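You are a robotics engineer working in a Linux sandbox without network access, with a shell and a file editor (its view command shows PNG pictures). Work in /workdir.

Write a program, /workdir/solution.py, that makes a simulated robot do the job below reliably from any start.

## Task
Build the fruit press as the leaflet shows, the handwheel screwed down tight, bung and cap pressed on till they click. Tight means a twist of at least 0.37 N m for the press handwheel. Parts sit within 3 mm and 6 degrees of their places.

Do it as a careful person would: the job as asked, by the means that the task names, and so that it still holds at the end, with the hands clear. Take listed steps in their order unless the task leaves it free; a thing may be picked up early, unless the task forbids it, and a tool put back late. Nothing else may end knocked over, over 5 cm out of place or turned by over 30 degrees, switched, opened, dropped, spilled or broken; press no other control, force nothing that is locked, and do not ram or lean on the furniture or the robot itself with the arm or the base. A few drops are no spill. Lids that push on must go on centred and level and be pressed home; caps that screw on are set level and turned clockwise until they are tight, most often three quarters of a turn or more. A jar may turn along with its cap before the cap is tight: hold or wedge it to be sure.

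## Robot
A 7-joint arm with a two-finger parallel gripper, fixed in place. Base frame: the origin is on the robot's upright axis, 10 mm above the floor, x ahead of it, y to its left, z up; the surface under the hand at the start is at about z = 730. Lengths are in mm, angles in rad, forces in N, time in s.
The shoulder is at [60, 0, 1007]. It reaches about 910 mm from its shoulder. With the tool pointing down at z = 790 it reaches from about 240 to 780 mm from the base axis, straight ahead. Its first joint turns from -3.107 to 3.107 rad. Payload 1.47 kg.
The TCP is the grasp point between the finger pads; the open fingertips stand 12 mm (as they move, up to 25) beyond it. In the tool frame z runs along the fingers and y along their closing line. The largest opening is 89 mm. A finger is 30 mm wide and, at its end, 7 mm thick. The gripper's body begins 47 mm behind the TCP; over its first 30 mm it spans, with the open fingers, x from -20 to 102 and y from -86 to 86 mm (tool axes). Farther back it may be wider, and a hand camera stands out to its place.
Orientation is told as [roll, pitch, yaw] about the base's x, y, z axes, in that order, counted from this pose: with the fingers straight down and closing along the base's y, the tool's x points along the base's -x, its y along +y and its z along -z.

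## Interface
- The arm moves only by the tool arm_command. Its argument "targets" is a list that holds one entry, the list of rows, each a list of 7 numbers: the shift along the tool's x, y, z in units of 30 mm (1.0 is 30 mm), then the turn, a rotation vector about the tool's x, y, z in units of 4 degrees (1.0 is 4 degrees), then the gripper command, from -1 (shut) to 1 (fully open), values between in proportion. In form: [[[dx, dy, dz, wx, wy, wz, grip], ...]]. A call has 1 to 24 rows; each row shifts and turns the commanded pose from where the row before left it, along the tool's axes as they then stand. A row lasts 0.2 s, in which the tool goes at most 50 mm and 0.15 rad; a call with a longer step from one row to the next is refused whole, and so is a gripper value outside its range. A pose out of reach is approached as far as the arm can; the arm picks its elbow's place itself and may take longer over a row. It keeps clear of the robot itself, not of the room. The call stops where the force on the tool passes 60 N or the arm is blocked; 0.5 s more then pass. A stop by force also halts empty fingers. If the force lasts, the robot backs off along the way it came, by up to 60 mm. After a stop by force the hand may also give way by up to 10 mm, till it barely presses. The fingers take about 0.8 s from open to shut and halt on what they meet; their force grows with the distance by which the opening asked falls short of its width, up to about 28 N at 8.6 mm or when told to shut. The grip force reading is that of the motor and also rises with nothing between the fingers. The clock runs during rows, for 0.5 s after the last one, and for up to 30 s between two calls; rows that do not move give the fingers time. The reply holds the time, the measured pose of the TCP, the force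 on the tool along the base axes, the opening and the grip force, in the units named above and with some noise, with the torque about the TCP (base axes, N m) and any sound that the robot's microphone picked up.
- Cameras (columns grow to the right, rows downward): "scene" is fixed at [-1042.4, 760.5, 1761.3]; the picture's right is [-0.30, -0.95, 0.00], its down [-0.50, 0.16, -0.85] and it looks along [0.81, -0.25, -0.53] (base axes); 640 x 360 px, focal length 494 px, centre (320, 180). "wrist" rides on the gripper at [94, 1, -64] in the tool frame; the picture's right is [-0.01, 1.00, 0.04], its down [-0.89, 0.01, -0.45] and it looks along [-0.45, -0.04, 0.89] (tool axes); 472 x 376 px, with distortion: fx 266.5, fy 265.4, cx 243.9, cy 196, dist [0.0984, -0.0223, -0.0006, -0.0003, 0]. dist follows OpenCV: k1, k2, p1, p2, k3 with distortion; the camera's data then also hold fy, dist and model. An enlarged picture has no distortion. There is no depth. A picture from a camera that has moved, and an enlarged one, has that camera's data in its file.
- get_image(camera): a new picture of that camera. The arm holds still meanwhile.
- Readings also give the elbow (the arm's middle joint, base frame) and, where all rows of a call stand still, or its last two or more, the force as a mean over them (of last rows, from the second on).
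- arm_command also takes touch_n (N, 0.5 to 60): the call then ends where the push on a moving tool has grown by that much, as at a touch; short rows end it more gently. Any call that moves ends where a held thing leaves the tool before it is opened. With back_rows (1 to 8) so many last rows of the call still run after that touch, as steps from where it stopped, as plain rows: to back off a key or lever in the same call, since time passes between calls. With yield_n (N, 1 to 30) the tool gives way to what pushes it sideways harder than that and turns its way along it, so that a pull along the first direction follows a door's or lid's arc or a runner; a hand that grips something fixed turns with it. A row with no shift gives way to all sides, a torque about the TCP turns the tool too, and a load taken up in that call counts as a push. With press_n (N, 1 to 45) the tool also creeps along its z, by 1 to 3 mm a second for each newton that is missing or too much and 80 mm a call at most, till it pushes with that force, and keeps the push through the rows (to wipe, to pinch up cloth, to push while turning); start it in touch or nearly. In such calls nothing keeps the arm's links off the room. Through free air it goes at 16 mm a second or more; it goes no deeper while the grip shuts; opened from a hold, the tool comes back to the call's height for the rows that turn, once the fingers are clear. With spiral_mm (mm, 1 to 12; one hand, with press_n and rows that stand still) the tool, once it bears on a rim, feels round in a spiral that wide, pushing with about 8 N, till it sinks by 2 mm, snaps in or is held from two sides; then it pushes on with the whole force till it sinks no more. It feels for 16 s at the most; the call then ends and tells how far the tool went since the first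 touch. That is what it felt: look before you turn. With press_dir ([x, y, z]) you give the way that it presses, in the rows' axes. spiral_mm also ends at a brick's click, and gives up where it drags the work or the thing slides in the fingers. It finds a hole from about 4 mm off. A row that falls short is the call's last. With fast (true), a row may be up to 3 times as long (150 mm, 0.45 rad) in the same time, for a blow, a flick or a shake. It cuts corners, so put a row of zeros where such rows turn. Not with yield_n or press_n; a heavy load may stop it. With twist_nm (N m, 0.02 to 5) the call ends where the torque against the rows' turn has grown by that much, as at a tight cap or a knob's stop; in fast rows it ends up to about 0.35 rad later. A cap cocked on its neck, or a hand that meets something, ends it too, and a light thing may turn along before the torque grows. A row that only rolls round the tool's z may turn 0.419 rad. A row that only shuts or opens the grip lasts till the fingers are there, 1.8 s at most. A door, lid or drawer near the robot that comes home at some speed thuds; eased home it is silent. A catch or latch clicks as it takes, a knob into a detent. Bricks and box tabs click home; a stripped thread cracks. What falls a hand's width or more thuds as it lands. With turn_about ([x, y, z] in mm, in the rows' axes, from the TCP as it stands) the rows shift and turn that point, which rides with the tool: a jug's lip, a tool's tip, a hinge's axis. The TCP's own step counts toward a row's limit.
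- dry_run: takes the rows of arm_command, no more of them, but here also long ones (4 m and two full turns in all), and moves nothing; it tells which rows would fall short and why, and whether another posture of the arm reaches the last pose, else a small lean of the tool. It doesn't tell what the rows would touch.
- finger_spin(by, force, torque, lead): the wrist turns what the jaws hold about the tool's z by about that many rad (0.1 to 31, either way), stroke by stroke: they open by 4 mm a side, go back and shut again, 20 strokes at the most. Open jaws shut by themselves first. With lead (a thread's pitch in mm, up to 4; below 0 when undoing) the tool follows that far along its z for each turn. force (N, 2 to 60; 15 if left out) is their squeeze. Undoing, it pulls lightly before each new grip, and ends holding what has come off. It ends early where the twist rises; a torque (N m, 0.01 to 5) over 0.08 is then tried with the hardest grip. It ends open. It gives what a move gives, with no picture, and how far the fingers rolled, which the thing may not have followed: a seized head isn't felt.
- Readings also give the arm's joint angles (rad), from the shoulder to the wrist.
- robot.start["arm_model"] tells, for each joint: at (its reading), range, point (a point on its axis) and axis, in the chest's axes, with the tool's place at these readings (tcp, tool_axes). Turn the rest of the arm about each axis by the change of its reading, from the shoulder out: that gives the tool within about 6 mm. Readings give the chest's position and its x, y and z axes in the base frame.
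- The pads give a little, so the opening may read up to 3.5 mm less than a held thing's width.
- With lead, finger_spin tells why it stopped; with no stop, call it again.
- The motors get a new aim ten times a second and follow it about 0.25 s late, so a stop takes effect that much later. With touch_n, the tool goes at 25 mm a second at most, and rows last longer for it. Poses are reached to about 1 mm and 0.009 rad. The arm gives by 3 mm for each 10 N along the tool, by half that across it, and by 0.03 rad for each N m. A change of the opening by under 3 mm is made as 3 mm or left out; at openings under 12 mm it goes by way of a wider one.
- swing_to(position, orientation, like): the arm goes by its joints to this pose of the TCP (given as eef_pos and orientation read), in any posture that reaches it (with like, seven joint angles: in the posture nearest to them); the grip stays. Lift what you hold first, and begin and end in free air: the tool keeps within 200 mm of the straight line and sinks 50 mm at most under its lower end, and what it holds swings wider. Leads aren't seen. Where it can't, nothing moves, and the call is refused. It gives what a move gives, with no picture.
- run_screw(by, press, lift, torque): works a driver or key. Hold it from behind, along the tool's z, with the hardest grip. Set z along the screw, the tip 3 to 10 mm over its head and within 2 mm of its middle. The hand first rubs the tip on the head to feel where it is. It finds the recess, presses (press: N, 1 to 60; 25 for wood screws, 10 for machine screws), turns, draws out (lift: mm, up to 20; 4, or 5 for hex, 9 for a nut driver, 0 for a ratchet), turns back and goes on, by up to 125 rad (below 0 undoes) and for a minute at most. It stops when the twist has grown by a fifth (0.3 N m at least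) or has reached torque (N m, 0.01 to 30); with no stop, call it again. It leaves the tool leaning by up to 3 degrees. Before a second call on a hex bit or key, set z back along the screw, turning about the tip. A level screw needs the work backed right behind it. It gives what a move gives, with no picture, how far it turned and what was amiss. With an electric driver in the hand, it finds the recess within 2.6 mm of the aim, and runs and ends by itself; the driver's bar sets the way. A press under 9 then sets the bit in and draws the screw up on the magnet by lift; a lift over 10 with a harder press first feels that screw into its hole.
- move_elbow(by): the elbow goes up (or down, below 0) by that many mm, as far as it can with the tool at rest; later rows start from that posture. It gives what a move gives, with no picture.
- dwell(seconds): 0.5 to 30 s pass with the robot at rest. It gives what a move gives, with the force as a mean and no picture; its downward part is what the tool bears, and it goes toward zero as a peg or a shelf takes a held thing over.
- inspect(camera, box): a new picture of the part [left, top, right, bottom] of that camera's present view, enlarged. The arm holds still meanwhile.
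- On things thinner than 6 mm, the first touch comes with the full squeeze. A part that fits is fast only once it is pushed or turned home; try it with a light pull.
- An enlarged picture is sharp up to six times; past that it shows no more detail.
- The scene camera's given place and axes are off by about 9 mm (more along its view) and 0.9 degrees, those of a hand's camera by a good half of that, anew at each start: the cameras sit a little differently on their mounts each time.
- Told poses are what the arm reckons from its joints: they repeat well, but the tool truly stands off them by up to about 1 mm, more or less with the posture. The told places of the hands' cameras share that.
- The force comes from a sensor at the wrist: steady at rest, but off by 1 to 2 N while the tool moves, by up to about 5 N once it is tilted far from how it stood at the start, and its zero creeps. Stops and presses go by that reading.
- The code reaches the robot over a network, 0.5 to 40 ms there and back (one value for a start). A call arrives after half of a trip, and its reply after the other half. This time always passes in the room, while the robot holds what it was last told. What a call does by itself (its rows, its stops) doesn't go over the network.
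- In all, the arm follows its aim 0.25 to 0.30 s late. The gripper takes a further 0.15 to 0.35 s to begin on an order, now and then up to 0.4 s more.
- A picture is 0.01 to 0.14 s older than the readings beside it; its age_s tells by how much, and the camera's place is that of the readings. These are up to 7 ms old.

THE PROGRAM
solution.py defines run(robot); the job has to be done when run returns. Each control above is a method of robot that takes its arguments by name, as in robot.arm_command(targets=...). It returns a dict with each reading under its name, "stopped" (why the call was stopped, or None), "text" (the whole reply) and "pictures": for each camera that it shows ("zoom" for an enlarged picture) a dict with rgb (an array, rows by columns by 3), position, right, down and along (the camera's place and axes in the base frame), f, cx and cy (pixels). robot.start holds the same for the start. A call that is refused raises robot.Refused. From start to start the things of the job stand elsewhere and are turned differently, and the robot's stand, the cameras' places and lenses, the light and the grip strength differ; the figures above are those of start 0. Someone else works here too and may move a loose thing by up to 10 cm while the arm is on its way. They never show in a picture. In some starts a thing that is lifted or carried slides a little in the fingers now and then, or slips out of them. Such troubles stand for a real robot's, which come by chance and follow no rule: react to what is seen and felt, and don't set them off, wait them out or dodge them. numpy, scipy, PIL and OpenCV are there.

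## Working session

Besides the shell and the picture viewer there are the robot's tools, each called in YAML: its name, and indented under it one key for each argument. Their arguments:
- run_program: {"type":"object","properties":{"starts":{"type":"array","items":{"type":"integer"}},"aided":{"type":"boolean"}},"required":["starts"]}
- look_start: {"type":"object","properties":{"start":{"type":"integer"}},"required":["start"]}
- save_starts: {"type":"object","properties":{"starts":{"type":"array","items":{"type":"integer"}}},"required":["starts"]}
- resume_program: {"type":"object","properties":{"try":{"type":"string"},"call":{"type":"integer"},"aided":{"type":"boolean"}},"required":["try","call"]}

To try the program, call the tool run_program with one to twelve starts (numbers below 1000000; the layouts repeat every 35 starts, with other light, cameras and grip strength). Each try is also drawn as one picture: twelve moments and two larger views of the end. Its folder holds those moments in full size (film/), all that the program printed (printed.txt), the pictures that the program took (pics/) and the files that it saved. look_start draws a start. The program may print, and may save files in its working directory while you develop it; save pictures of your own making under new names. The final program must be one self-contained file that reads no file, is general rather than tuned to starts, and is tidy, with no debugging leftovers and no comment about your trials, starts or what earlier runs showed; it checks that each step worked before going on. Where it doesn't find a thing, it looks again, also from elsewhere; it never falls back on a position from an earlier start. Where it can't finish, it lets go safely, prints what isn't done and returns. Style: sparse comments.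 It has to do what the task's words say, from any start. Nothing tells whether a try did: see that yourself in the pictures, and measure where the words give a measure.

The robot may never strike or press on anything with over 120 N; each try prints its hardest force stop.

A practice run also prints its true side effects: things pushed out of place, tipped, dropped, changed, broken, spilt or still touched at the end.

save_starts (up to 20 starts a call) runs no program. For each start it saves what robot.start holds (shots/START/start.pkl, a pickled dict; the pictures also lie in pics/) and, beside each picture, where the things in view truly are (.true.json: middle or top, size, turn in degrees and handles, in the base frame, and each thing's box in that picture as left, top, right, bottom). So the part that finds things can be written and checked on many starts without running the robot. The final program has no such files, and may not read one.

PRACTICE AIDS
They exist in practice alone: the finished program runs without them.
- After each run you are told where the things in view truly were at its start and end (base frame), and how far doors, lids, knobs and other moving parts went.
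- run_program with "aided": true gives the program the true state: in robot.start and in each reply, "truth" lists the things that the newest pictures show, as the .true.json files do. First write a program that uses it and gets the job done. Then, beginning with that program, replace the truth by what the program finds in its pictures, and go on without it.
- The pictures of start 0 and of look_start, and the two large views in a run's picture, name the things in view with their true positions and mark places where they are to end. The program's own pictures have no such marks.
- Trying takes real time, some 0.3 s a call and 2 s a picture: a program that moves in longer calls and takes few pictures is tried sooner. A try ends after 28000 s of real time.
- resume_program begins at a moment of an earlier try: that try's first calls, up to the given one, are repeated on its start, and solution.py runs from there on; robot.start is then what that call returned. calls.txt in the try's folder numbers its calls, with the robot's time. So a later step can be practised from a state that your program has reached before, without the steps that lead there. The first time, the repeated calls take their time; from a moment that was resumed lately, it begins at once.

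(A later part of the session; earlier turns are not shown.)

```bash
cd /workdir && cat dev/src/d_solids.py dev/src/e_find.py dev/src/f_bench.py
```

```text
class Box:
    def __init__(self, low, high):
        self.middle = (np.array(low, float) + high) / 2
        self.half = abs(self.middle - low)

    def corners(self, grow=0.0):
        return self.middle + (self.half + grow) * CORNERS

    def distance(self, points):
        d = abs(points - self.middle) - self.half
        return np.linalg.norm(d.clip(0), axis=-1) + d.max(-1).clip(None, 0)

    def surface(self, spacing):
        steps = [np.linspace(-1, 1, int(2 * half / spacing) + 2) for half in self.half]
        lattice = np.array(list(itertools.product(*steps)))
        return self.middle + self.half * lattice[abs(lattice).max(1) == 1]

    def edges(self, eye, spacing):
        """Rows of point and direction along the edges."""
        rows = []
        for axis, along in enumerate(np.eye(3)):
            starts = self.corners()[CORNERS[:, axis] < 0]
            length = 2 * self.half[axis]
            points = (starts[:, None] + fractions(length, spacing) * length * along).reshape(-1, 3)
            rows.append(np.hstack([points, 0 * points + along]))
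        return np.vstack(rows)


class Tube:
    def __init__(self, outer, inner, bottom, top):
        self.outer, self.inner, self.bottom, self.top = outer, inner, bottom, top

    def distance(self, points):
        r, z = np.hypot(points[..., 0], points[..., 1]), points[..., 2]
        across = np.maximum(r - self.outer, self.inner - r) if self.inner else r - self.outer
        along = np.maximum(z - self.top, self.bottom - z)
        return np.hypot(across.clip(0), along.clip(0)) + np.maximum(across, along).clip(None, 0)

    def edges(self, eye, spacing):
        rows = []
        for r, z in itertools.product({self.outer, self.inner} - {0}, (self.bottom, self.top)):
            a = 2 * np.pi * fractions(2 * np.pi * r, spacing)[:, 0]
            rows.append(np.c_[r * heading(a) + z * UP, heading(a + np.pi / 2)])
        if np.hypot(*eye[:2]) > self.outer:
            z = self.bottom + (self.top - self.bottom) * fractions(self.top - self.bottom, spacing)
            for side in (-1, 1):
                a = np.arctan2(eye[1], eye[0]) + side * np.arccos(self.outer / np.hypot(*eye[:2]))
                rows.append(np.c_[self.outer * heading(a) + z * UP, 0 * z + UP])
        return np.vstack(rows)


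class Copies:
    """A solid put at a pose, and repeated evenly round the z axis."""

    def __init__(self, solid, pose=Pose(), count=1):
        self.solid, self.pose, self.count = solid, pose, count

    def distance(self, points):
        if self.count > 1:
            angle = wrap(np.arctan2(points[..., 1], points[..., 0]) * self.count) / self.count
            points = np.hypot(points[..., :1], points[..., 1:2]) * heading(angle) + points * UP
        return self.solid.distance(self.pose.inv() @ points)

    def edges(self, eye, spacing):
        rows = []
        for k in range(self.count):
            pose = Pose(R=yawed(2 * np.pi * k / self.count)) @ self.pose
            own = self.solid.edges(pose.inv() @ eye, spacing)
            rows.append(np.c_[pose @ own[:, :3], own[:, 3:] @ pose.R.T])
        return np.vstack(rows)


def fractions(length, spacing):
    n = int(length / spacing) + 1
    return (np.arange(n)[:, None] + 0.5) / n


# Shapes at the kit's nominal size; the true size is measured on the base.
FLOOR, SOCKET_TOP, DRAIN_TOP, HOOP_SEAT, STAVE_TOP, SPINDLE_TOP = 33.0, 47.0, 42.7, 105.5, 123.0, 188.0
SOCKET_RADIUS, DRAIN_RADIUS = 57.0, 84.0
RACK_SLOTS = [np.array([x, y, 6.0]) for x in (-84, -42, 0, 42, 84) for y in (-32, 32)]
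STAVE = Box([-4.7, -13.7, 0.3], [4.7, 13.7, 89.7])
RACK = Box([-105, -64, 0], [105, 64, 22])
SHAPES = {
    "base": [Tube(106.6, 100.7, 28, 51.5), Tube(103, 0, 29, FLOOR), Tube(6, 0, 30, 186.6), Tube(4.6, 0, 180, SPINDLE_TOP),
             Copies(Tube(11.1, 8.55, 30, DRAIN_TOP), Pose([DRAIN_RADIUS, 0, 0])),
             *[Copies(Box([x0, y0, 30], [x1, y1, SOCKET_TOP]), count=10) for x0, x1, y0, y1 in
               ((62.8, 67.2, -8.7, 8.7), (47, 51.4, -8.7, 8.7), (53, 61, 14.9, 17.3), (53, 61, -17.3, -14.9))]],
    "bung": [Tube(10.35, 0, 9, 36), Tube(8, 0, 1.2, 38), Tube(6.8, 0, 0, 5)],
    "drain grid": [Tube(43.5, 9, 0, 2.6), Tube(11.8, 7, 0, 16)],
    "stave": [STAVE],
    "hoop": [Tube(65.5, 54.7, 17.5, 20.5), Tube(69, 65, 0, 18)],
    "pressing plate": [Tube(48, 12, 0, 13), Tube(17.4, 6.7, 0, 60)],
    "block": [Tube(25.7, 6.8, 0, 20)],
    "thrust ring": [Tube(17, 6.6, 0, 8)],
    "handwheel": [Tube(14.6, 6.3, 2, 17), *[Copies(knob, Pose([21.5, 0, 0]), 6) for knob in
                                            (Tube(6.6, 0, 2.6, 15.4), Tube(4.4, 0, 0, 18))]],
    "cap": [Tube(10.8, 0, 0, 16.5), Tube(9.5, 0, 0, 18.8), Tube(1, 0, 0, 20)],
    "rack": [RACK],
    "full rack": [RACK, *[Copies(STAVE, Pose(slot)) for slot in RACK_SLOTS]],
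    "leaflet": [Copies(Box([0, -240, 0], [5, 240, 340]), Pose(R=turn([0, 29 * DEG, 0]))), Box([100, -230, 0], [230, 230, 170])],
}


class Thing:
    def __init__(self, kind, pose, size):
        self.kind, self.pose, self.size = kind, pose, size
        self.solids = SHAPES[kind]
        self.frame = np.vstack([solid.edges(UP, 6.0)[:, :3] for solid in self.solids])
        self.bounds = Box(self.frame.min(0), self.frame.max(0))
        self.mapped = None, None, None
        self.faint = False

    def copy(self, pose=None):
        return Thing(self.kind, pose or self.pose, self.size)

    def end_for_end(self):
        return self.copy(Pose(self.middle, yawed(np.pi)) @ Pose(-self.middle) @ self.pose)

    def at(self, points):
        return self.pose @ (self.size * np.asarray(points, float))

    @property
    def middle(self):
        return self.at(self.bounds.middle)

    @property
    def lying(self):
        return bool(self.pose.tilt > 0.6)

    @property
    def radius(self):
        return self.size * np.linalg.norm(self.frame - self.bounds.middle, axis=1).max()

    def distance(self, points):
        own = self.pose.inv() @ points / self.size
        return self.size * np.min([solid.distance(own) for solid in self.solids], axis=0)

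    def outline(self, eye, spacing, others=()):
        """Points and directions of the edges that show from eye."""
        own_eye = self.pose.inv() @ eye / self.size
        edges = np.vstack([solid.edges(own_eye, spacing) for solid in self.solids])
        points, along = self.at(edges[:, :3]), edges[:, 3:] @ self.pose.R.T
        rays = unit(eye - points)
        shows = np.linalg.norm(np.cross(along, rays), axis=1) > 0.3
        for thing in (self, *others):
            nearest = ((thing.middle - points) * rays).sum(1)
            miss = np.linalg.norm(points + nearest[:, None] * rays - thing.middle, axis=1)
            chord = np.sqrt((thing.radius ** 2 - miss ** 2).clip(0))
            way = (nearest - chord).clip(0)
            for k in range(30):
                live = np.flatnonzero(shows & (way < nearest + chord))
                if not len(live):
                    break
                gap = thing.distance(points[live] + way[live, None] * rays[live])
                shows[live] = gap > -0.1
                way[live] += np.maximum(gap + 0.3, 0.7 + 0.25 * k)
        return points[shows], along[shows]

    def heights(self):
        """The corner and the heights of a map of the thing from above, in cells of 1 mm."""
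        if self.mapped[0] is not self.pose:
            points = self.at(self.frame)
            low, high = points.min(0), points.max(0)
            grid = level_grid((low - 20).round(), high + 20, 1.0, high[2])
            probes = grid.reshape(-1, 3)
            live = np.arange(len(probes))
            while len(live):
                gap = self.distance(probes[live])
                probes[live, 2] -= gap.clip(0)
                probes[live[probes[live, 2] < low[2]], 2] = 0
                live = live[(gap > 0.4) & (probes[live, 2] > 0)]
            self.mapped = self.pose, grid[0, 0, :2].astype(int), grid[..., 2].astype(np.float32)
        return self.mapped[1:]


def fingertip(opening):
    """How far the fingertips stand beyond the TCP."""
    return float(np.interp(opening, [25, 50, 70, 89], [25.5, 23.3, 19.3, 12.9]))


def finger_solids(opening):
    tip, y = fingertip(opening), opening / 2
    parts = ((15, y, y + 7, tip - 18, tip), (16, y, y + 13, tip - 62, tip - 15),
             (17, y * 0.7, y + 26, tip - 75, tip - 42))
    return [Box([-x, side * y0, z0], [x, side * y1, z1]) for x, y0, y1, z0, z1 in parts for side in (-1, 1)]


@functools.lru_cache(None)
def hand_cloud(opening):
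    """Points on the fingers, the gripper's body and the flange."""
    body = [Box([-21, -50, -46], [21, 50, -80]), Box([-38, -53, -100], [38, 53, -150]),
            Box([-58, -35, -73], [-20, 35, -118]), Box([-17, -opening / 2 - 40, -40], [17, opening / 2 + 40, -85]),
            Box([-48, -48, -150], [48, 48, -290])]
    return np.vstack([box.surface(4) for box in finger_solids(opening)] + [box.surface(9) for box in body])
class EdgeMap:
    """Edge directions on level planes over a patch of the table, fused from many views."""

    def __init__(self, views, low, high, table, pitch=1.5):
        self.grid, self.pitch, self.levels = level_grid(low, high, pitch, table), pitch, {}
        self.views, self.windows = views, []
        for view in views:
            seen = view.sample(self.grid[::8, ::8])[1] | view.sample(self.grid[::8, ::8] + 100 * UP)[1]
            x, y, w, h = 8 * np.array(cv2.boundingRect(seen.astype(np.uint8)))
            if min(w, h) > 8:
                self.windows.append((view, np.s_[y:y + h, x:x + w]))

    def level(self, z):
        """Doubled edge angles as two channels, then the colour as three."""
        if z not in self.levels:
            total = np.zeros(self.grid.shape[:2] + (6,), np.float32)
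            for view, window in self.windows:
                tone, usable = view.sample(self.grid[window] + z * UP)
                gx, gy = cv2.Sobel(tone, -1, 1, 0) / 4, cv2.Sobel(tone, -1, 0, 1) / 4
                xx, yy, xy = (np.einsum("ijk,ijk->ij", a, b) for a, b in ((gx, gx), (gy, gy), (gx, gy)))
                energy = np.maximum(xx + yy, 0.5 * cv2.dilate(xx + yy, None)) + 0.015
                usable = cv2.erode(usable.astype(np.float32), None)
                total[window] += usable[..., None] * np.dstack([(xx - yy) / energy, 2 * xy / energy, tone, usable])
            self.levels[z] = total[..., :5] / np.maximum(total[..., 5:], min(len(self.windows), 1.4) or 1)
        return self.levels[z]

    def tint(self, colour, width):
        """From 0 to 1, how far patches up to that width stand out toward a colour."""
        kernel = np.ones((int(width / self.pitch),) * 2, np.uint8)
        image = blur(self.level(12)[..., 2:] @ colour, 3 / self.pitch)
        ground = cv2.morphologyEx(image, cv2.MORPH_OPEN, kernel)
        usual = np.median([np.median(view.tone[::8, ::8] @ colour) for view in self.views])
        excess = image - ground - (ground - usual - 0.4).clip(0)
        return blur(excess, width / self.pitch / 14).clip(0, 1) ** 2

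    def correlate(self, image, points, weights):
        cells = points[:, :2] / self.pitch
        half = int(abs(cells).max()) + 2
        x, y = (cells.round().astype(int) + half).T
        result = []
        for channel, weight in zip(cv2.split(image), weights):
            kernel = np.zeros((2 * half + 1,) * 2, np.float32)
            np.add.at(kernel, (y, x), weight)
            result.append(cv2.filter2D(channel, -1, kernel, borderType=cv2.BORDER_CONSTANT))
        return result

    def match(self, points, along):
        """For each cell, how well an outline round the origin fits when shifted there."""
        doubled = 2 * np.arctan2(along[:, 0], -along[:, 1])
        heights, score = 3 * (points[:, 2] / 3).round(), 0
        for z in np.unique(heights):
            here = heights == z
            if here.mean() > 0.04:
                weights = np.cos(doubled[here]), np.sin(doubled[here])
                score = score + sum(self.correlate(self.level(z)[..., :2], points[here], weights))
        return score / len(points)

    def candidates(self, model, yaws, count, weight=1.0):
        """The best places and their scores for a thing that rests as the model does."""
        points, along = model.outline(1e4 * UP, self.pitch)
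        best, best_yaw = np.zeros(self.grid.shape[:2]), 0
        for yaw in yaws:
            score = self.match(points @ yawed(-yaw), along @ yawed(-yaw)) * weight
            best, best_yaw = np.maximum(best, score), np.where(score > best, yaw, best_yaw)
        found = []
        for _ in range(count):
            _, score, _, (x, y) = cv2.minMaxLoc(best)
            found.append((score, Thing(model.kind, Pose(self.grid[y, x], yawed(best_yaw[y, x])) @ model.pose, model.size)))
            cv2.circle(best, (x, y), int(15 / self.pitch), 0, -1)
        return found


def edge_profiles(thing, view, reach, others):
    """Colour steps across the thing's outline, and how shift, turn and growth move that outline."""
    points, along = thing.outline(view.camera.p, 0.7 if thing.kind == "stave" else np.clip(thing.radius / 30, 1, 2.5), others)
    rays = unit(points - view.camera.p)
    across = unit(np.cross(rays, along))
    line = points[:, None] + np.linspace(-1.2, 1.2, 49)[:, None] * reach * across[:, None]
    if not len(points):
        return np.zeros((0, 41)), np.zeros((0, 7))
    tones, usable = zip(*[view.sample(line + step * along[:, None]) for step in (-0.8, -0.4, 0, 0.4, 0.8)])
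    tone = cv2.GaussianBlur(np.mean(tones, 0), (7, 1), 1.2)
    lag = int(np.clip(round(10 / reach), 1, 4))
    steps = np.linalg.norm(np.roll(tone, lag, 1) - np.roll(tone, -lag, 1), axis=2)[:, 4:-4]
    arm = points - thing.pose.p
    motion = np.c_[across, np.cross(arm, across), (arm * across).sum(1)]
    keep = np.all(usable, axis=(0, 2))
    return steps[keep], motion[keep]


def fit(thing, views, freedom, reaches=(4, 2, 1.5), others=()):
    """Moves thing onto its edges in the views, and returns the share of its outline that shows.

    The rows of freedom are likely changes: shift, turn about the thing's origin and growth.
    """
    views = [view for view in views if view.sample(thing.at(thing.frame)[None])[1].mean() > 0.1]
    if not views:
        return 0.0
    done, support = np.zeros(len(freedom)), 0.0
    random = np.random.default_rng(0)
    for reach in reaches:
        steps, motion = map(np.vstack, zip(*[edge_profiles(thing, view, reach, others) for view in views]))
        if len(steps) < 12:
            return 0.0
        slope, rows, pitch = motion @ freedom.T, np.arange(len(steps)), reach / 20
        merit = steps / (steps.max(1, keepdims=True) + 0.08)
        merit = np.pad(merit - merit.mean(1, keepdims=True), ((0, 0), (1, 1)))
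        spread = np.linalg.cholesky(np.linalg.inv(slope.T @ slope / len(slope) * (4 / reach) ** 2 + np.eye(len(done))))
        some, x = rows[::len(rows) // 700 + 1], np.zeros(len(done))
        for scale in (1, 0.5, 0.2):
            trials = np.vstack([x, x + scale * random.normal(size=(500, len(x))) @ spread.T])
            cells = (slope[some] @ trials.T / pitch + 21.5).clip(0, 42).astype(int)
            x = trials[np.argmax(merit[some[:, None], cells].mean(0) - 0.002 * ((trials + done) ** 2).sum(1))]
        left, middle, right = steps[:, :-2], steps[:, 1:-1], steps[:, 2:]
        places = pitch * (np.arange(-19, 20) + (right - left) / np.maximum(4 * middle - 2 * (left + right), 1e-6))
        peaks = ((middle > left) & (middle >= right)) * middle / (0.5 * middle.max(1, keepdims=True) + 0.5 * middle + 0.05)
        for _ in range(6):
            near = peaks / (1 + ((places - (slope @ x)[:, None]) / (0.3 * reach)) ** 2) ** 2
            pick = near.argmax(1)
            weighted = slope.T * near[rows, pick] * 200 / len(rows)
            x = np.linalg.solve(weighted @ slope + np.eye(len(x)), weighted @ places[rows, pick] - done)
        change, done, support = x @ freedom, done + x, near[rows, pick].mean()
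        thing.pose = Pose(thing.pose.p + change[:3], turn(change[3:6]) @ thing.pose.R)
        thing.size *= 1 + change[6]
    return support


def freedom(level=0.0, height=0.0, tilt=0.0, yaw=0.0, growth=0.0):
    rows = np.diag([level, level, height, tilt, tilt, yaw, growth])
    return rows[rows.any(1)]
# The colour by which a part stands out from the table, and how wide that patch is at most.
TINTS = {"pressing plate": ((12, -12, 0), 120), "block": ((12, -12, 0), 65), "thrust ring": ((0, 5, -5), 50),
         "handwheel": ((-0.4,) * 3, 70), "bung": ((-0.35,) * 3, 45), "drain grid": ((-0.8,) * 3, 22),
         "cap": ((1.6, -1.6, 0), 36)}
SYMMETRY = {"full rack": 2, "stave": 2, "handwheel": 6}


class Relief:
    """The heights of everything on the table, grown by a margin."""
    LOW, HIGH = np.array([-900, -1400]), np.array([1500, 1400])

    def __init__(self, things, table, margin):
        self.heights = np.full((self.HIGH - self.LOW)[::-1], table + 1, np.float32)
        kernel = cv2.getStructuringElement(cv2.MORPH_ELLIPSE, (2 * margin + 1,) * 2)
        for thing in things:
            corner, patch = thing.heights()
            x, y = corner - self.LOW
            window = self.heights[y:y + patch.shape[0], x:x + patch.shape[1]]
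            np.maximum(window, cv2.dilate(patch, kernel) + margin, out=window)

    def overlap(self, points):
        """How far the points have to rise to be clear."""
        x, y = (points[:, :2].round().astype(int).clip(self.LOW, self.HIGH - 1) - self.LOW).T
        return (self.heights[y, x] - points[:, 2]).max()


class Bench:
    """What is known to be on the table."""

    def __init__(self):
        self.table, self.size, self.base, self.things = 740.0, 1.0, None, []

    def find_base(self, views, near):
        edges = EdgeMap(views, near - 140, near + 140, self.table)
        close = apart(edges.grid, near) < 25
        sizes = np.arange(0.88, 1.12, 0.01)
        scores = [edges.candidates(Thing("base", Pose(), size), [0], 1, close)[0][0] for size in sizes]
        model = Thing("base", Pose(), sizes[np.argmax(scores)])
        score, base = edges.candidates(model, np.arange(0, 360, 2) * DEG, 1, close)[0]
        print("   find_base %.2f" % score)  #dbg
        if score < 0.25:
            raise Trouble("the base was not found")
        fit(base, views, freedom(level=2, height=0.2, yaw=0.03, growth=0.01))
        return base

    def move_base(self, change):
        """Moves the base, and what is on it."""
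        for thing in [thing for thing in self.things if apart(thing.pose.p, self.base.pose.p) < 100 * self.size]:
            thing.pose = change @ thing.pose

    def all(self, kind):
        return [thing for thing in self.things if thing.kind == kind]

    def relief(self, margin, without=()):
        return Relief([thing for thing in self.things if thing not in without], self.table, margin)

    def find_leaflet(self, views):
        """By its foot: a long step from wood to white behind the base."""
        centre = self.base.pose.p
        edges = EdgeMap(views, centre - 560, centre + 560, self.table, 3.0)
        white = edges.level(0)[..., 2:] @ np.float32([-0.5, 0, 1.5])
        seen = cv2.erode(np.float32(white > 1), np.ones((7, 7)))
        strip = np.array([[0, y, 0] for y in range(-189, 190, 3)])
        best = -np.inf, None, None
        for yaw in azimuth(centre) + np.arange(-55, 56) * DEG:
            ahead, aside, _ = np.moveaxis((edges.grid - centre) @ yawed(yaw), 2, 0)
            taps = np.array([-7, -4, 4, 7])
            step = edges.correlate(white, taps[:, None] * heading(yaw), [np.sign(taps)])[0].clip(-1, 1) * seen
            line = edges.correlate(step, strip @ yawed(-yaw), [1 / len(strip)])[0]
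            _, score, _, (x, y) = cv2.minMaxLoc(line * (abs(ahead - 215) < 110) * (abs(aside) < 200))
            if score > best[0]:
                best = score, Pose(edges.grid[y, x], yawed(yaw)), np.where(seen, step / score - 0.4, 0.01)
        _, pose, evidence = best
        along = np.arange(-300, 301, 3)
        x, y = ((pose @ (along[:, None] * [0, 1, 0]) - edges.grid[0, 0])[:, :2] / 3).round().astype(int).clip(0, len(seen) - 2).T
        total, widths = np.cumsum(evidence[y, x]), along[:, None] - along
        last, first = np.unravel_index(np.where(abs(widths - 420) < 45, total[:, None] - total, -np.inf).argmax(), widths.shape)
        self.things.append(Thing("leaflet", pose @ Pose([0, (along[first] + along[last]) / 2, 0]), (widths[last, first] + 16) / 480))

    def spot(self, kind, edges, rest=np.eye(3), height=0.0, without=()):
        """A score and the likeliest place for such a thing, where no other is known to be."""
        model = Thing(kind, Pose(R=rest), self.size)
        model.pose += UP * (height - model.at(model.frame)[:, 2].min()) - model.middle * [1, 1, 0]
        narrow, wide = np.sort(np.ptp(model.at(model.frame)[:, :2], axis=0))
        x, y = np.moveaxis(edges.grid[..., :2].astype(int) - Relief.LOW, 2, 0)
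        free = self.relief(0, without).heights[y, x] < self.table + height + 2
        room = cv2.distanceTransform(free.astype(np.uint8), cv2.DIST_L2, 5)
        weight = (room > 0.42 * narrow / edges.pitch) & (abs(apart(edges.grid, SHOULDER) - 580) < 370)
        if kind in TINTS:
            weight = weight * edges.tint(*TINTS[kind])
        span = 2 * np.pi / (1 if model.lying else SYMMETRY.get(kind, 360))
        found = []
        for score, thing in edges.candidates(model, np.arange(0, span, min(0.26, 16 / wide)), 3, weight):
            for twin in [thing] + model.lying * [thing.end_for_end()]:
                found.append((score * fit(twin, edges.views, freedom(level=3, yaw=0.1)), twin))
        return max(found, key=lambda entry: entry[0])
```

```bash
cd /workdir && cat dev/src/g_mover.py dev/src/h_handler.py
```

```text
BALL = unit(Box([-1, -1, -1], [1, 1, 0]).surface(0.3))


class Mover:
    """Takes the hand from place to place, clear of what is on the table."""

    def __init__(self, robot):
        self.arm = Arm(robot)
        self.camera = HandCamera(self.arm)
        self.bench = Bench()
        self.held, self.hold = None, None
        housing = self.camera.mount @ Box([-25, -22, -26], [25, 22, 4]).surface(8)
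        bracket = np.linspace([30, 0, -118], self.camera.mount @ [0, 0, -20], 8)[:, None] + CORNERS * [8, 6, 8]
        self.camera_cloud = np.vstack([housing, *bracket])

    def cloud(self, pose, *openings):
        """Points on the hand, its camera, the wrist and the near end of the forearm."""
        wrist, posture = wrist_centre(pose), upright_posture(pose)
        elbow = SHOULDER + 298 * yawed(posture[0]) @ turn([0, posture[1] + 0.177, 0]) @ UP
        joints = np.vstack([np.linspace(pose @ [0, 0, -247], wrist, 3), np.linspace(wrist, elbow, 8)[1:4]])
        hand = np.vstack([self.camera_cloud] + [hand_cloud(round(opening)) for opening in openings])
        return np.vstack([pose @ hand, *(joints[:, None] + 58 * BALL)])

    def straight_path(self, goal):
        a, b = to_arm_coordinates(self.arm.aim), to_arm_coordinates(goal)
        d = b - a
        steps = max(np.hypot(d[0] * max(a[1], b[1]), d[1]) / 30, np.linalg.norm([d[0] + d[3], d[4], d[5]]) / 0.125)
        return np.linspace(a, b, 3 * int(steps) + 4)

    def can_reach(self, goal):
        return self.arm.can_follow([within_reach(c) for c in self.straight_path(goal + 60 * UP)[3::3]] + [goal])

    def route(self, goal, openings):
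        """Poses from above here to above the goal, as low as is safe."""
        path, relief = self.straight_path(goal), self.bench.relief(12, [self.held])
        for _ in range(2):
            for c in path:
                pose = within_reach(c)
                c[2] += max(0, relief.overlap(np.vstack([self.cloud(pose, *openings), pose @ self.load()])))
        z = maximum_filter1d(path[:, 2], 7)
        path[:, 2] = np.minimum(np.maximum.accumulate(z), np.maximum.accumulate(z[::-1])[::-1])
        return [within_reach(c) for c in path[::3]]

    def rise(self, height):
        arm = self.arm
        if height > 2:
            arm.follow([within_reach(to_arm_coordinates(arm.aim + UP * height * k / 3)) for k in (1, 2, 3)], 18)

    def load(self):
        return self.hold @ (self.held.size * self.held.frame) if self.held else np.zeros((0, 3))

    def untwist(self):
        """Straightens the arm's posture, well above everything since the tool sways meanwhile."""
        arm, bench = self.arm, self.bench
        points = np.vstack([self.cloud(arm.aim, arm.width), arm.aim @ self.load()])
        print("   untwist", arm.reply["joint angles"])  #dbg
        height = arm.aim.p[2] + 50 + max(bench.relief(18, [self.held]).overlap(points), bench.table + 200 - points[:, 2].min())
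        for _ in range(3):
            try:
                self.rise(height - arm.aim.p[2])
            except OutOfReach:
                arm.lift_elbow()
        if arm.aim.p[2] > height - 50:
            arm.straighten()

    def go_neutral(self):
        """Takes up a plain posture high over the table."""
        self.untwist()
        angle = azimuth(self.arm.aim.p)
        self.go(Pose(polar(angle, 450, self.bench.table + 340), hand_axes(angle)))
        self.arm.straighten()

    def go(self, goal, opening=None):
        """Rises, crosses and comes down to the goal."""
        arm = self.arm
        if abs(arm.reply["joint angles"][2]) > 1.2 or abs(arm.reply["joint angles"][4]) > 2:
            self.untwist()
        for tries_left in (2, 1, 0):
            poses = self.route(goal, [arm.width] if opening is None else np.linspace(arm.width, opening, 3))
            try:
                self.rise(poses[0].p[2] - arm.aim.p[2])
                if opening is not None:
                    arm.grip = opening / 44.5 - 1
                arm.follow(poses[1:], 34)
                break
            except OutOfReach:
                if not tries_left:
                    raise
                self.untwist()
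        if apart(poses[-1].p, arm.aim.p) > 3:
            arm.follow(poses[-1:], 16)
        if np.linalg.norm(poses[-1].p - goal.p) > 0.3:
            arm.follow([goal], 16)

    def standpoints(self, target, distance, angles):
        """Goes to one viewpoint after another, leaving out those that are out of reach."""
        relief = self.bench.relief(12, [self.held])
        for roll, slant in angles:
            pose = within_reach(to_arm_coordinates(self.camera.standpoint(target, distance, roll, slant)))
            pose += UP * max(0, relief.overlap(self.cloud(pose, 89)))
            if self.can_reach(pose):
                self.go(pose, 89)
                yield pose

    def size_up_base(self):
        """Finds the base from the fixed camera, or else by a sweep of the hand camera."""
        rim = self.bench.table + 45
        self.arm.follow([self.arm.aim + UP * max(0, rim + 325 - self.arm.aim.p[2])])
        self.arm.straighten()
        scene = View(self.arm.robot.get_image(camera="scene")["pictures"]["scene"], Pose())
        try:
            return self.survey(reddest_disc([scene], rim))
        except Trouble:
            self.go_neutral()
            return self.survey(reddest_disc(self.scan(0.0, 80 * DEG), rim))

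    def survey(self, centre):
        """Calibrates the hand camera on the table round the base, and returns views of the whole table."""
        bench, camera = self.bench, self.camera
        behind = Pose(centre * [1, 1, 0] + bench.table * UP, yawed(azimuth(centre))) @ Pose([110, 0, 0])
        bench.things = [Thing("leaflet", behind, 1.1)]
        wide, close = [], []
        for _ in self.standpoints(centre, 380, [(2.2, 0), (1.1, 0.35), (0, 0), (0, 0.3), (-1.1, 0.35), (-2.2, 0), (-1.5, -0.35)]):
            wide.append(camera.take())
            close.append(camera.zoom(centre, 130))
        tiles = self.scan(azimuth(centre), 65 * DEG)
        camera.correction, bench.table = calibrate(wide + tiles, centre, bench.table)
        for view in close:
            view.camera = view.told @ camera.correction
        bench.base = bench.find_base(close, reddest_disc(wide, bench.table + 45))
        bench.size, bench.things = bench.base.size, [bench.base]
        bench.find_leaflet(wide + tiles)
        return tiles

    def scan(self, middle, half_angle):
        tiles = []
        left, right = np.clip([middle + half_angle, middle - half_angle], -1.8, 1.8)
        for angle in np.linspace(left, right, int((left - right) / 0.22) + 1):
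            pose = Pose(polar(angle + 0.12, 560, self.bench.table + 400), hand_axes(angle + 0.12 - np.pi / 2, 0.2))
            try:
                self.go(pose, 89)
            except OutOfReach:
                continue
            tiles += [self.camera.take((0, 0, 0.55, 0.55)), self.camera.take((0.45, 0, 1, 0.55))]
        return tiles
Grasp = collections.namedtuple("Grasp", "tool width opening cost")

# For upright parts: the width between the pads, the height of the fingertips, and the hand's leans in degrees.
GRIPS = {
    "bung": (20.5, 20, (0,)), "drain grid": (23.6, 7.5, (38,)), "pressing plate": (34.8, 43, (35, 41)),
    "block": (51.4, 6, (35, 43, 50)), "thrust ring": (34, 2, (0, 30, 45)), "handwheel": (50.1, 4, (0,)),
    "cap": (21.3, 6, (0,)), "stave": (10, 76, (25,)), "hoop": (15.3, 14.5, (0,)),
}
UPRIGHT, LYING, ON_EDGE = [np.eye(3)], [turn([0, np.pi / 2, 0])], [turn([np.pi / 2, 0, 0])]
RESTS = {"bung": LYING + UPRIGHT, "cap": UPRIGHT + LYING, "stave": LYING + ON_EDGE + UPRIGHT}
FOUND = 0.05
FAR_LEANS = (0, 20, 35, 45, 52)


def pinch(point, yaw, lean, width, inset=12.0):
    """The tool pose that has point on the fingertips' edge, near its low corner."""
    axes = hand_axes(yaw, lean)
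    return Pose(point - axes @ [-inset * np.clip(lean / 0.43, -1, 1), 0, fingertip(width)], axes)


def grasps(thing, leans=None):
    """Ways to take an upright part, with the tool's pose in the part's frame."""
    width, height, own_leans = GRIPS[thing.kind]
    width, height = width * thing.size, height * thing.size
    yaws = np.linspace(0, 2 * np.pi, SYMMETRY.get(thing.kind, 24), endpoint=False)
    for (rank, lean), yaw in itertools.product(enumerate(leans or own_leans), yaws):
        if thing.kind == "stave":
            tools = [pinch(height * UP, yaw + np.pi / 2, lean * DEG, width, 4.5)]
        elif thing.kind == "hoop":
            tools = [pinch(height * UP + side * thing.size * heading(yaw + np.pi / 2), yaw, lean * DEG, width) for side in (-61.2, 61.2)]
        else:
            tools = [pinch(height * UP, yaw, lean * DEG, width)]
        for tool, slack in itertools.product(tools, (14, 7)):
            yield Grasp(tool + UP * max(0, 2 - lowest_tip(tool, width)), width, width + slack, rank + 7 / slack)


def lying_grasps(thing):
    """Ways to take a part that lies on its side: across it, or by its ends."""
    axis = thing.pose.R[:, 2]
    along, length = np.arctan2(axis[1], axis[0]), 2 * thing.bounds.half[2] * thing.size
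    corners = thing.at(thing.frame)
    leans = [(lean, 0) for lean in (57, 45, -33, 0, 30, 15, 6)] + [(0, bank) for bank in (-10, -3, 3, 10)]
    for quarter, (lean, bank), share, slack in itertools.product(range(4), leans, (0.6, 0.7, 0.8, 0.9), (14, 7)):
        if quarter % 2 and (length > 60 or share > 0.6 or bank) or length > 60 and abs(bank) > 3:
            continue
        yaw = along + quarter * np.pi / 2
        width = np.ptp(corners @ heading(yaw + np.pi / 2))
        point = thing.pose @ [0, 0, length * (0.5 if quarter % 2 else share)]
        drop = thing.middle[2] - corners[:, 2].min() - 2
        tool = Pose(point, turn(bank * DEG * heading(yaw))) @ pinch(-drop * UP, yaw, lean * DEG, width, 15)
        tool += tool.R[:, 2] * (lowest_tip(tool, width + slack) - point[2] + drop) * bool(bank)
        yield Grasp(thing.pose.inv() @ tool, width, width + slack, 7 / slack + 3 * share + 3 * (quarter % 2) + 2 * bool(bank))


def lowest_tip(tool, opening):
    return (tool @ (CORNERS * [15, opening / 2 + 7, 0] + fingertip(opening) * UP))[:, 2].min()


def turned(pose, count):
    return [pose @ Pose(R=yawed(2 * np.pi * k / count)) for k in range(count)]


class Handler(Mover):
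    """Picks parts up and puts them down."""

    def awkwardness(self, pose, openings, reliefs):
        """A cost for working at this pose; infinite where the hand cannot be."""
        if not in_reach(pose):
            return np.inf
        cloud = self.cloud(pose, *openings)
        tight = next((cost for cost, relief in reliefs if relief.overlap(cloud) <= 0), np.inf)
        straight_wrist = 3 * np.clip(0.5 - upright_posture(pose)[5], 0, 0.6)
        return tight + straight_wrist + 0.2 * to_arm_coordinates(pose)[3] ** 2 + max(0, stretch(pose) - 615) / 15

    def plan(self, thing, options, goals, ignore=()):
        """The best grasp that can bring thing to one of the goals, and that goal; or None."""
        margins = ((0, 8), (1, 4), (3, 2), (8, 0))
        around = [(cost, self.bench.relief(margin, [thing])) for cost, margin in margins]
        there = [(cost, self.bench.relief(margin, [thing, *ignore])) for cost, margin in margins]
        options = [(g.cost + self.awkwardness(thing.pose @ g.tool, (g.width, g.opening), around), g) for g in options]
        plans = []
        for cost, grasp in sorted(options, key=lambda option: option[0]):
            if cost == np.inf or len({id(plan[1]) for plan in plans}) > 5:
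                break
            for goal in goals:
                total = cost + self.awkwardness(goal @ grasp.tool, (grasp.width, grasp.width + 7), there)
                if total < np.inf:
                    plans.append((total, grasp, goal))
        refused = set()
        for total, grasp, goal in sorted(plans, key=lambda plan: plan[0]):
            if len(refused) > 8 or refused & {id(grasp), id(goal)}:
                continue
            if not self.can_reach(thing.pose @ grasp.tool):
                refused.add(id(grasp))
            elif not self.can_reach(goal @ grasp.tool):
                refused.add(id(goal))
            else:
                print("   plan %.1f" % total, to_arm_coordinates(thing.pose @ grasp.tool), to_arm_coordinates(goal @ grasp.tool))  #dbg
                return grasp, goal
        return None

    def others(self, thing):
        return [other for other in self.bench.things if other is not thing and apart(other.middle, thing.middle) < 200]

    def check_place(self, thing):
        """Refines where a part is from a close look, just before it is gripped."""
        view = self.camera.zoom(thing.middle, thing.radius + 12)
        seen, twin = thing.copy(), thing.end_for_end()
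        turns = thing.kind in SYMMETRY or thing.lying
        loose = freedom(level=2, height=0.6, yaw=0.08 * turns, tilt=0.015 * (thing.kind == "stave"), growth=0.01)
        support = fit(seen, [view], loose, (7, 3, 1.5), self.others(thing))
        print("   check", thing.kind, "%.2f" % support, seen.middle - thing.middle, "yaw %.1f tilt %.1f s %.3f" % (np.linalg.norm(turn_vector(seen.pose.R @ thing.pose.R.T)) / DEG, seen.pose.tilt / DEG, seen.size / thing.size), "twin %.2f" % fit(twin.copy(), [view], loose, (7, 3, 1.5), self.others(thing)) if thing.lying else "")  #dbg
        dump("check", [view], [seen], self.others(thing))  #dbg
        if support < (0.15 if thing.faint else 0.36):
            raise Missing(f"the {thing.kind} does not show where it was")
        if thing.lying and fit(twin, [view], loose, (7, 3, 1.5), self.others(thing)) > support + 0.03:
            thing.pose = thing.end_for_end().pose
            raise Trouble(f"the {thing.kind} lies the other way round")
        thing.pose = Pose(thing.pose.p, seen.pose.R)
        thing.pose += (seen.middle - thing.middle) * [1, 1, 0]

    def look_for(self, thing, near):
        """Finds a part again that was moved or has fallen."""
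        bench = self.bench
        near = near * [1, 1, 0] + bench.table * UP
        views = [self.camera.zoom(near, 170) for _ in self.standpoints(near, 330, [(1.2, 0.3), (0, 0), (-1.2, 0.3)])]
        for everywhere in (False, True):
            edges = self.table_edges(self.scan(azimuth(bench.base.pose.p), 80 * DEG)) if everywhere else EdgeMap(views, near - 190, near + 190, bench.table)
            found = [bench.spot(thing.kind, edges, rest, 0.0, [thing]) for rest in RESTS.get(thing.kind, UPRIGHT)]
            score, seen = max(found, key=lambda entry: entry[0])
            print("   look_for", thing.kind, ["%.2f" % f[0] for f in found], seen.middle, seen.middle - near)  #dbg
            dump("look", views, [seen])  #dbg
            if score > FOUND:
                thing.faint = apart(seen.middle, thing.middle) < 4
                thing.pose = seen.pose
                return
        raise Trouble(f"the {thing.kind} cannot be found")

    def table_edges(self, tiles):
        middle = azimuth(self.bench.base.pose.p)
        reach = np.array([polar(middle + angle, radius, 0) for angle in np.linspace(-1.3, 1.3, 9) for radius in (200, 950)])
        return EdgeMap(tiles, reach.min(0), reach.max(0), self.bench.table, 2.0)

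    def take(self, thing, grasp):
        arm = self.arm
        clear = np.ptp(thing.at(thing.frame)[:, 2]).clip(0, 22) + 4
        self.go(thing.pose @ grasp.tool + (clear + 22) * UP, grasp.opening)
        self.check_place(thing)
        pose = thing.pose @ grasp.tool
        arm.follow([pose + clear * UP], 12)
        if arm.feel(-clear * UP, 5) and arm.pose.p[2] > pose.p[2] + 2:
            raise Missing(f"the fingers met something beside the {thing.kind}")
        arm.jaws(0)
        print("   grip w %.1f of %.1f" % (arm.width, grasp.width), pose.inv() @ arm.pose.p, arm.force)  #dbg
        if not -4.5 < arm.width - grasp.width < 2.5:
            arm.jaws(grasp.opening)
            raise Missing(f"the fingers did not close on the {thing.kind}")
        self.held, self.hold = thing, grasp.tool.inv() + (arm.pose.inv() @ pose.p) * [1, 0, 1]

    def check_hold(self):
        """Measures how the held part sits in the fingers."""
        thing, tool = self.held, self.arm.pose
        thing.pose = tool @ self.hold
        view = self.camera.zoom(thing.middle, thing.radius + 15)
        x, y, z = tool.R.T
        lever, sag = thing.pose.p - tool @ [0, 0, 18], 0.03 if thing.kind == "hoop" else 0.003
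        loose = np.array([np.r_[shift + np.cross(spin, lever), spin, 0] for shift, spin in (
            (x, 0 * x), (z, 0 * x), (0 * x, 0.04 * y), (0.3 * y, 0 * x), (0 * x, sag * x), (0 * x, 0.003 * z))])
        loose = np.vstack([loose, freedom(growth=0.01)])
        seen, slid = thing.copy(), thing.copy()
        support = fit(seen, [view], loose, (6, 3, 1.5), self.others(thing))
        loose[:3] *= 4
        if fit(slid, [view], loose, (16, 7, 3, 1.5), self.others(thing)) > support + 0.04:
            seen = slid
            print("   SLID")  #dbg
        print("   hold", "%.2f" % support, "foot", (seen.pose.p - thing.pose.p) @ yawed(tool.yaw), "turn", turn_vector(seen.pose.R @ thing.pose.R.T) @ tool.R / DEG, "s %.3f" % (seen.size / thing.size))  #dbg
        dump("hold", [view], [seen], self.others(thing))  #dbg
        thing.pose = seen.pose
        self.hold = tool.inv() @ seen.pose

    def let_go(self, pose, slack=8):
        self.held.pose, self.held = pose, None
        self.arm.jaws(self.arm.width + slack)
        self.arm.follow([self.arm.aim + 12 * UP], 4)
        with contextlib.suppress(OutOfReach):
            self.rise(self.bench.relief(12).overlap(self.cloud(self.arm.aim, self.arm.width)))

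    def clear_spots(self, thing):
        """Roomy places on the table, well within reach."""
        bench = self.bench
        grid = level_grid(bench.base.pose.p - 600, bench.base.pose.p + 600, 15, bench.table).reshape(-1, 3)
        grid = grid[[cv2.pointPolygonTest(bench.extent, p[:2], True) > -10 for p in grid]]
        relief = bench.relief(0, [thing])
        room = cv2.distanceTransform((relief.heights < bench.table + 2).astype(np.uint8), cv2.DIST_L2, 5)
        x, y = (grid[:, :2].astype(int) - Relief.LOW).T
        room = room[y, x] - thing.bounds.half[:2].max()
        awkward = abs(apart(grid, SHOULDER) - 530)
        merit = room.clip(None, 75) - 0.2 * awkward - 0.04 * apart(grid, thing.middle)
        merit[(room < 12) | (awkward > 165)] = -np.inf
        while merit.max() > -np.inf:
            spot = grid[merit.argmax()]
            merit[apart(grid, spot) < 70] = -np.inf
            yield spot

    def set_down(self, goal):
        self.go(goal @ self.hold.inv() + 14 * UP)
        self.check_hold()
        self.arm.follow([goal @ self.hold.inv() + 6 * UP], 8)
        if not self.arm.feel(-12 * UP, 3, 1.5):
            raise Trouble(f"the {self.held.kind} did not meet the table")
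        print("   down", (self.arm.pose @ self.hold).p - goal.p)  #dbg
        self.let_go(goal)

    def put_aside(self):
        """Stands the held part on a clear patch of the table."""
        reliefs = [(0, self.bench.relief(4, [self.held]))]
        goals = [goal for spot in itertools.islice(self.clear_spots(self.held), 3) for goal in turned(Pose(spot), 12)]
        self.set_down(min(goals, key=lambda goal: self.awkwardness(goal @ self.hold.inv() + 3 * UP, [self.arm.width + 8], reliefs)))

    def rearrange(self, thing):
        """Stands a part up, or brings it to where it is easier to take."""
        options = list(lying_grasps(thing) if thing.lying else grasps(thing, FAR_LEANS))
        spots = list(itertools.islice(self.clear_spots(thing), 6))
        choices = (turned(Pose(spot), 12) for spot in spots)
        if thing.lying:
            choices = itertools.chain(choices, (self.handy_lies(thing, spot) for spot in spots))
        for goals in choices:
            plan = goals and self.plan(thing, options, goals)
            if plan:
                self.take(thing, plan[0])
                return self.set_down(plan[1])
        raise OutOfReach(f"the hand cannot get at the {thing.kind}")

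    def handy_lies(self, thing, spot):
        """Ways for a part to lie at a spot with room for the hand to stand it up."""
        lowest = thing.at(thing.frame)[:, 2].min()
        level = thing.pose + -np.r_[thing.middle[:2], lowest]
        reliefs, lies = [(0, self.bench.relief(2, [thing]))], []
        for place in turned(Pose(spot), 16):
            twin = thing.copy(place @ level)
            if any(g.tool.R[2, 2] < -0.8 and self.awkwardness(twin.pose @ g.tool + 2 * UP, [g.opening], reliefs) < 3
                   for g in lying_grasps(twin)):
                lies.append(twin.pose)
        return lies

    def fetch(self, thing, goals, ignore=()):
        """Takes a part so that it can go to one of the goals, and returns that goal."""
        if np.any(np.abs(self.arm.reply["joint angles"][2::2]) > (1.2, 1.5, 2)):
            self.go_neutral()
        for _ in range(5):
            plan = not thing.lying and self.plan(thing, grasps(thing), goals, ignore)
            if plan:
                self.take(thing, plan[0])
                return plan[1]
            self.rearrange(thing)
        raise Trouble(f"no grip was found for the {thing.kind}")
```

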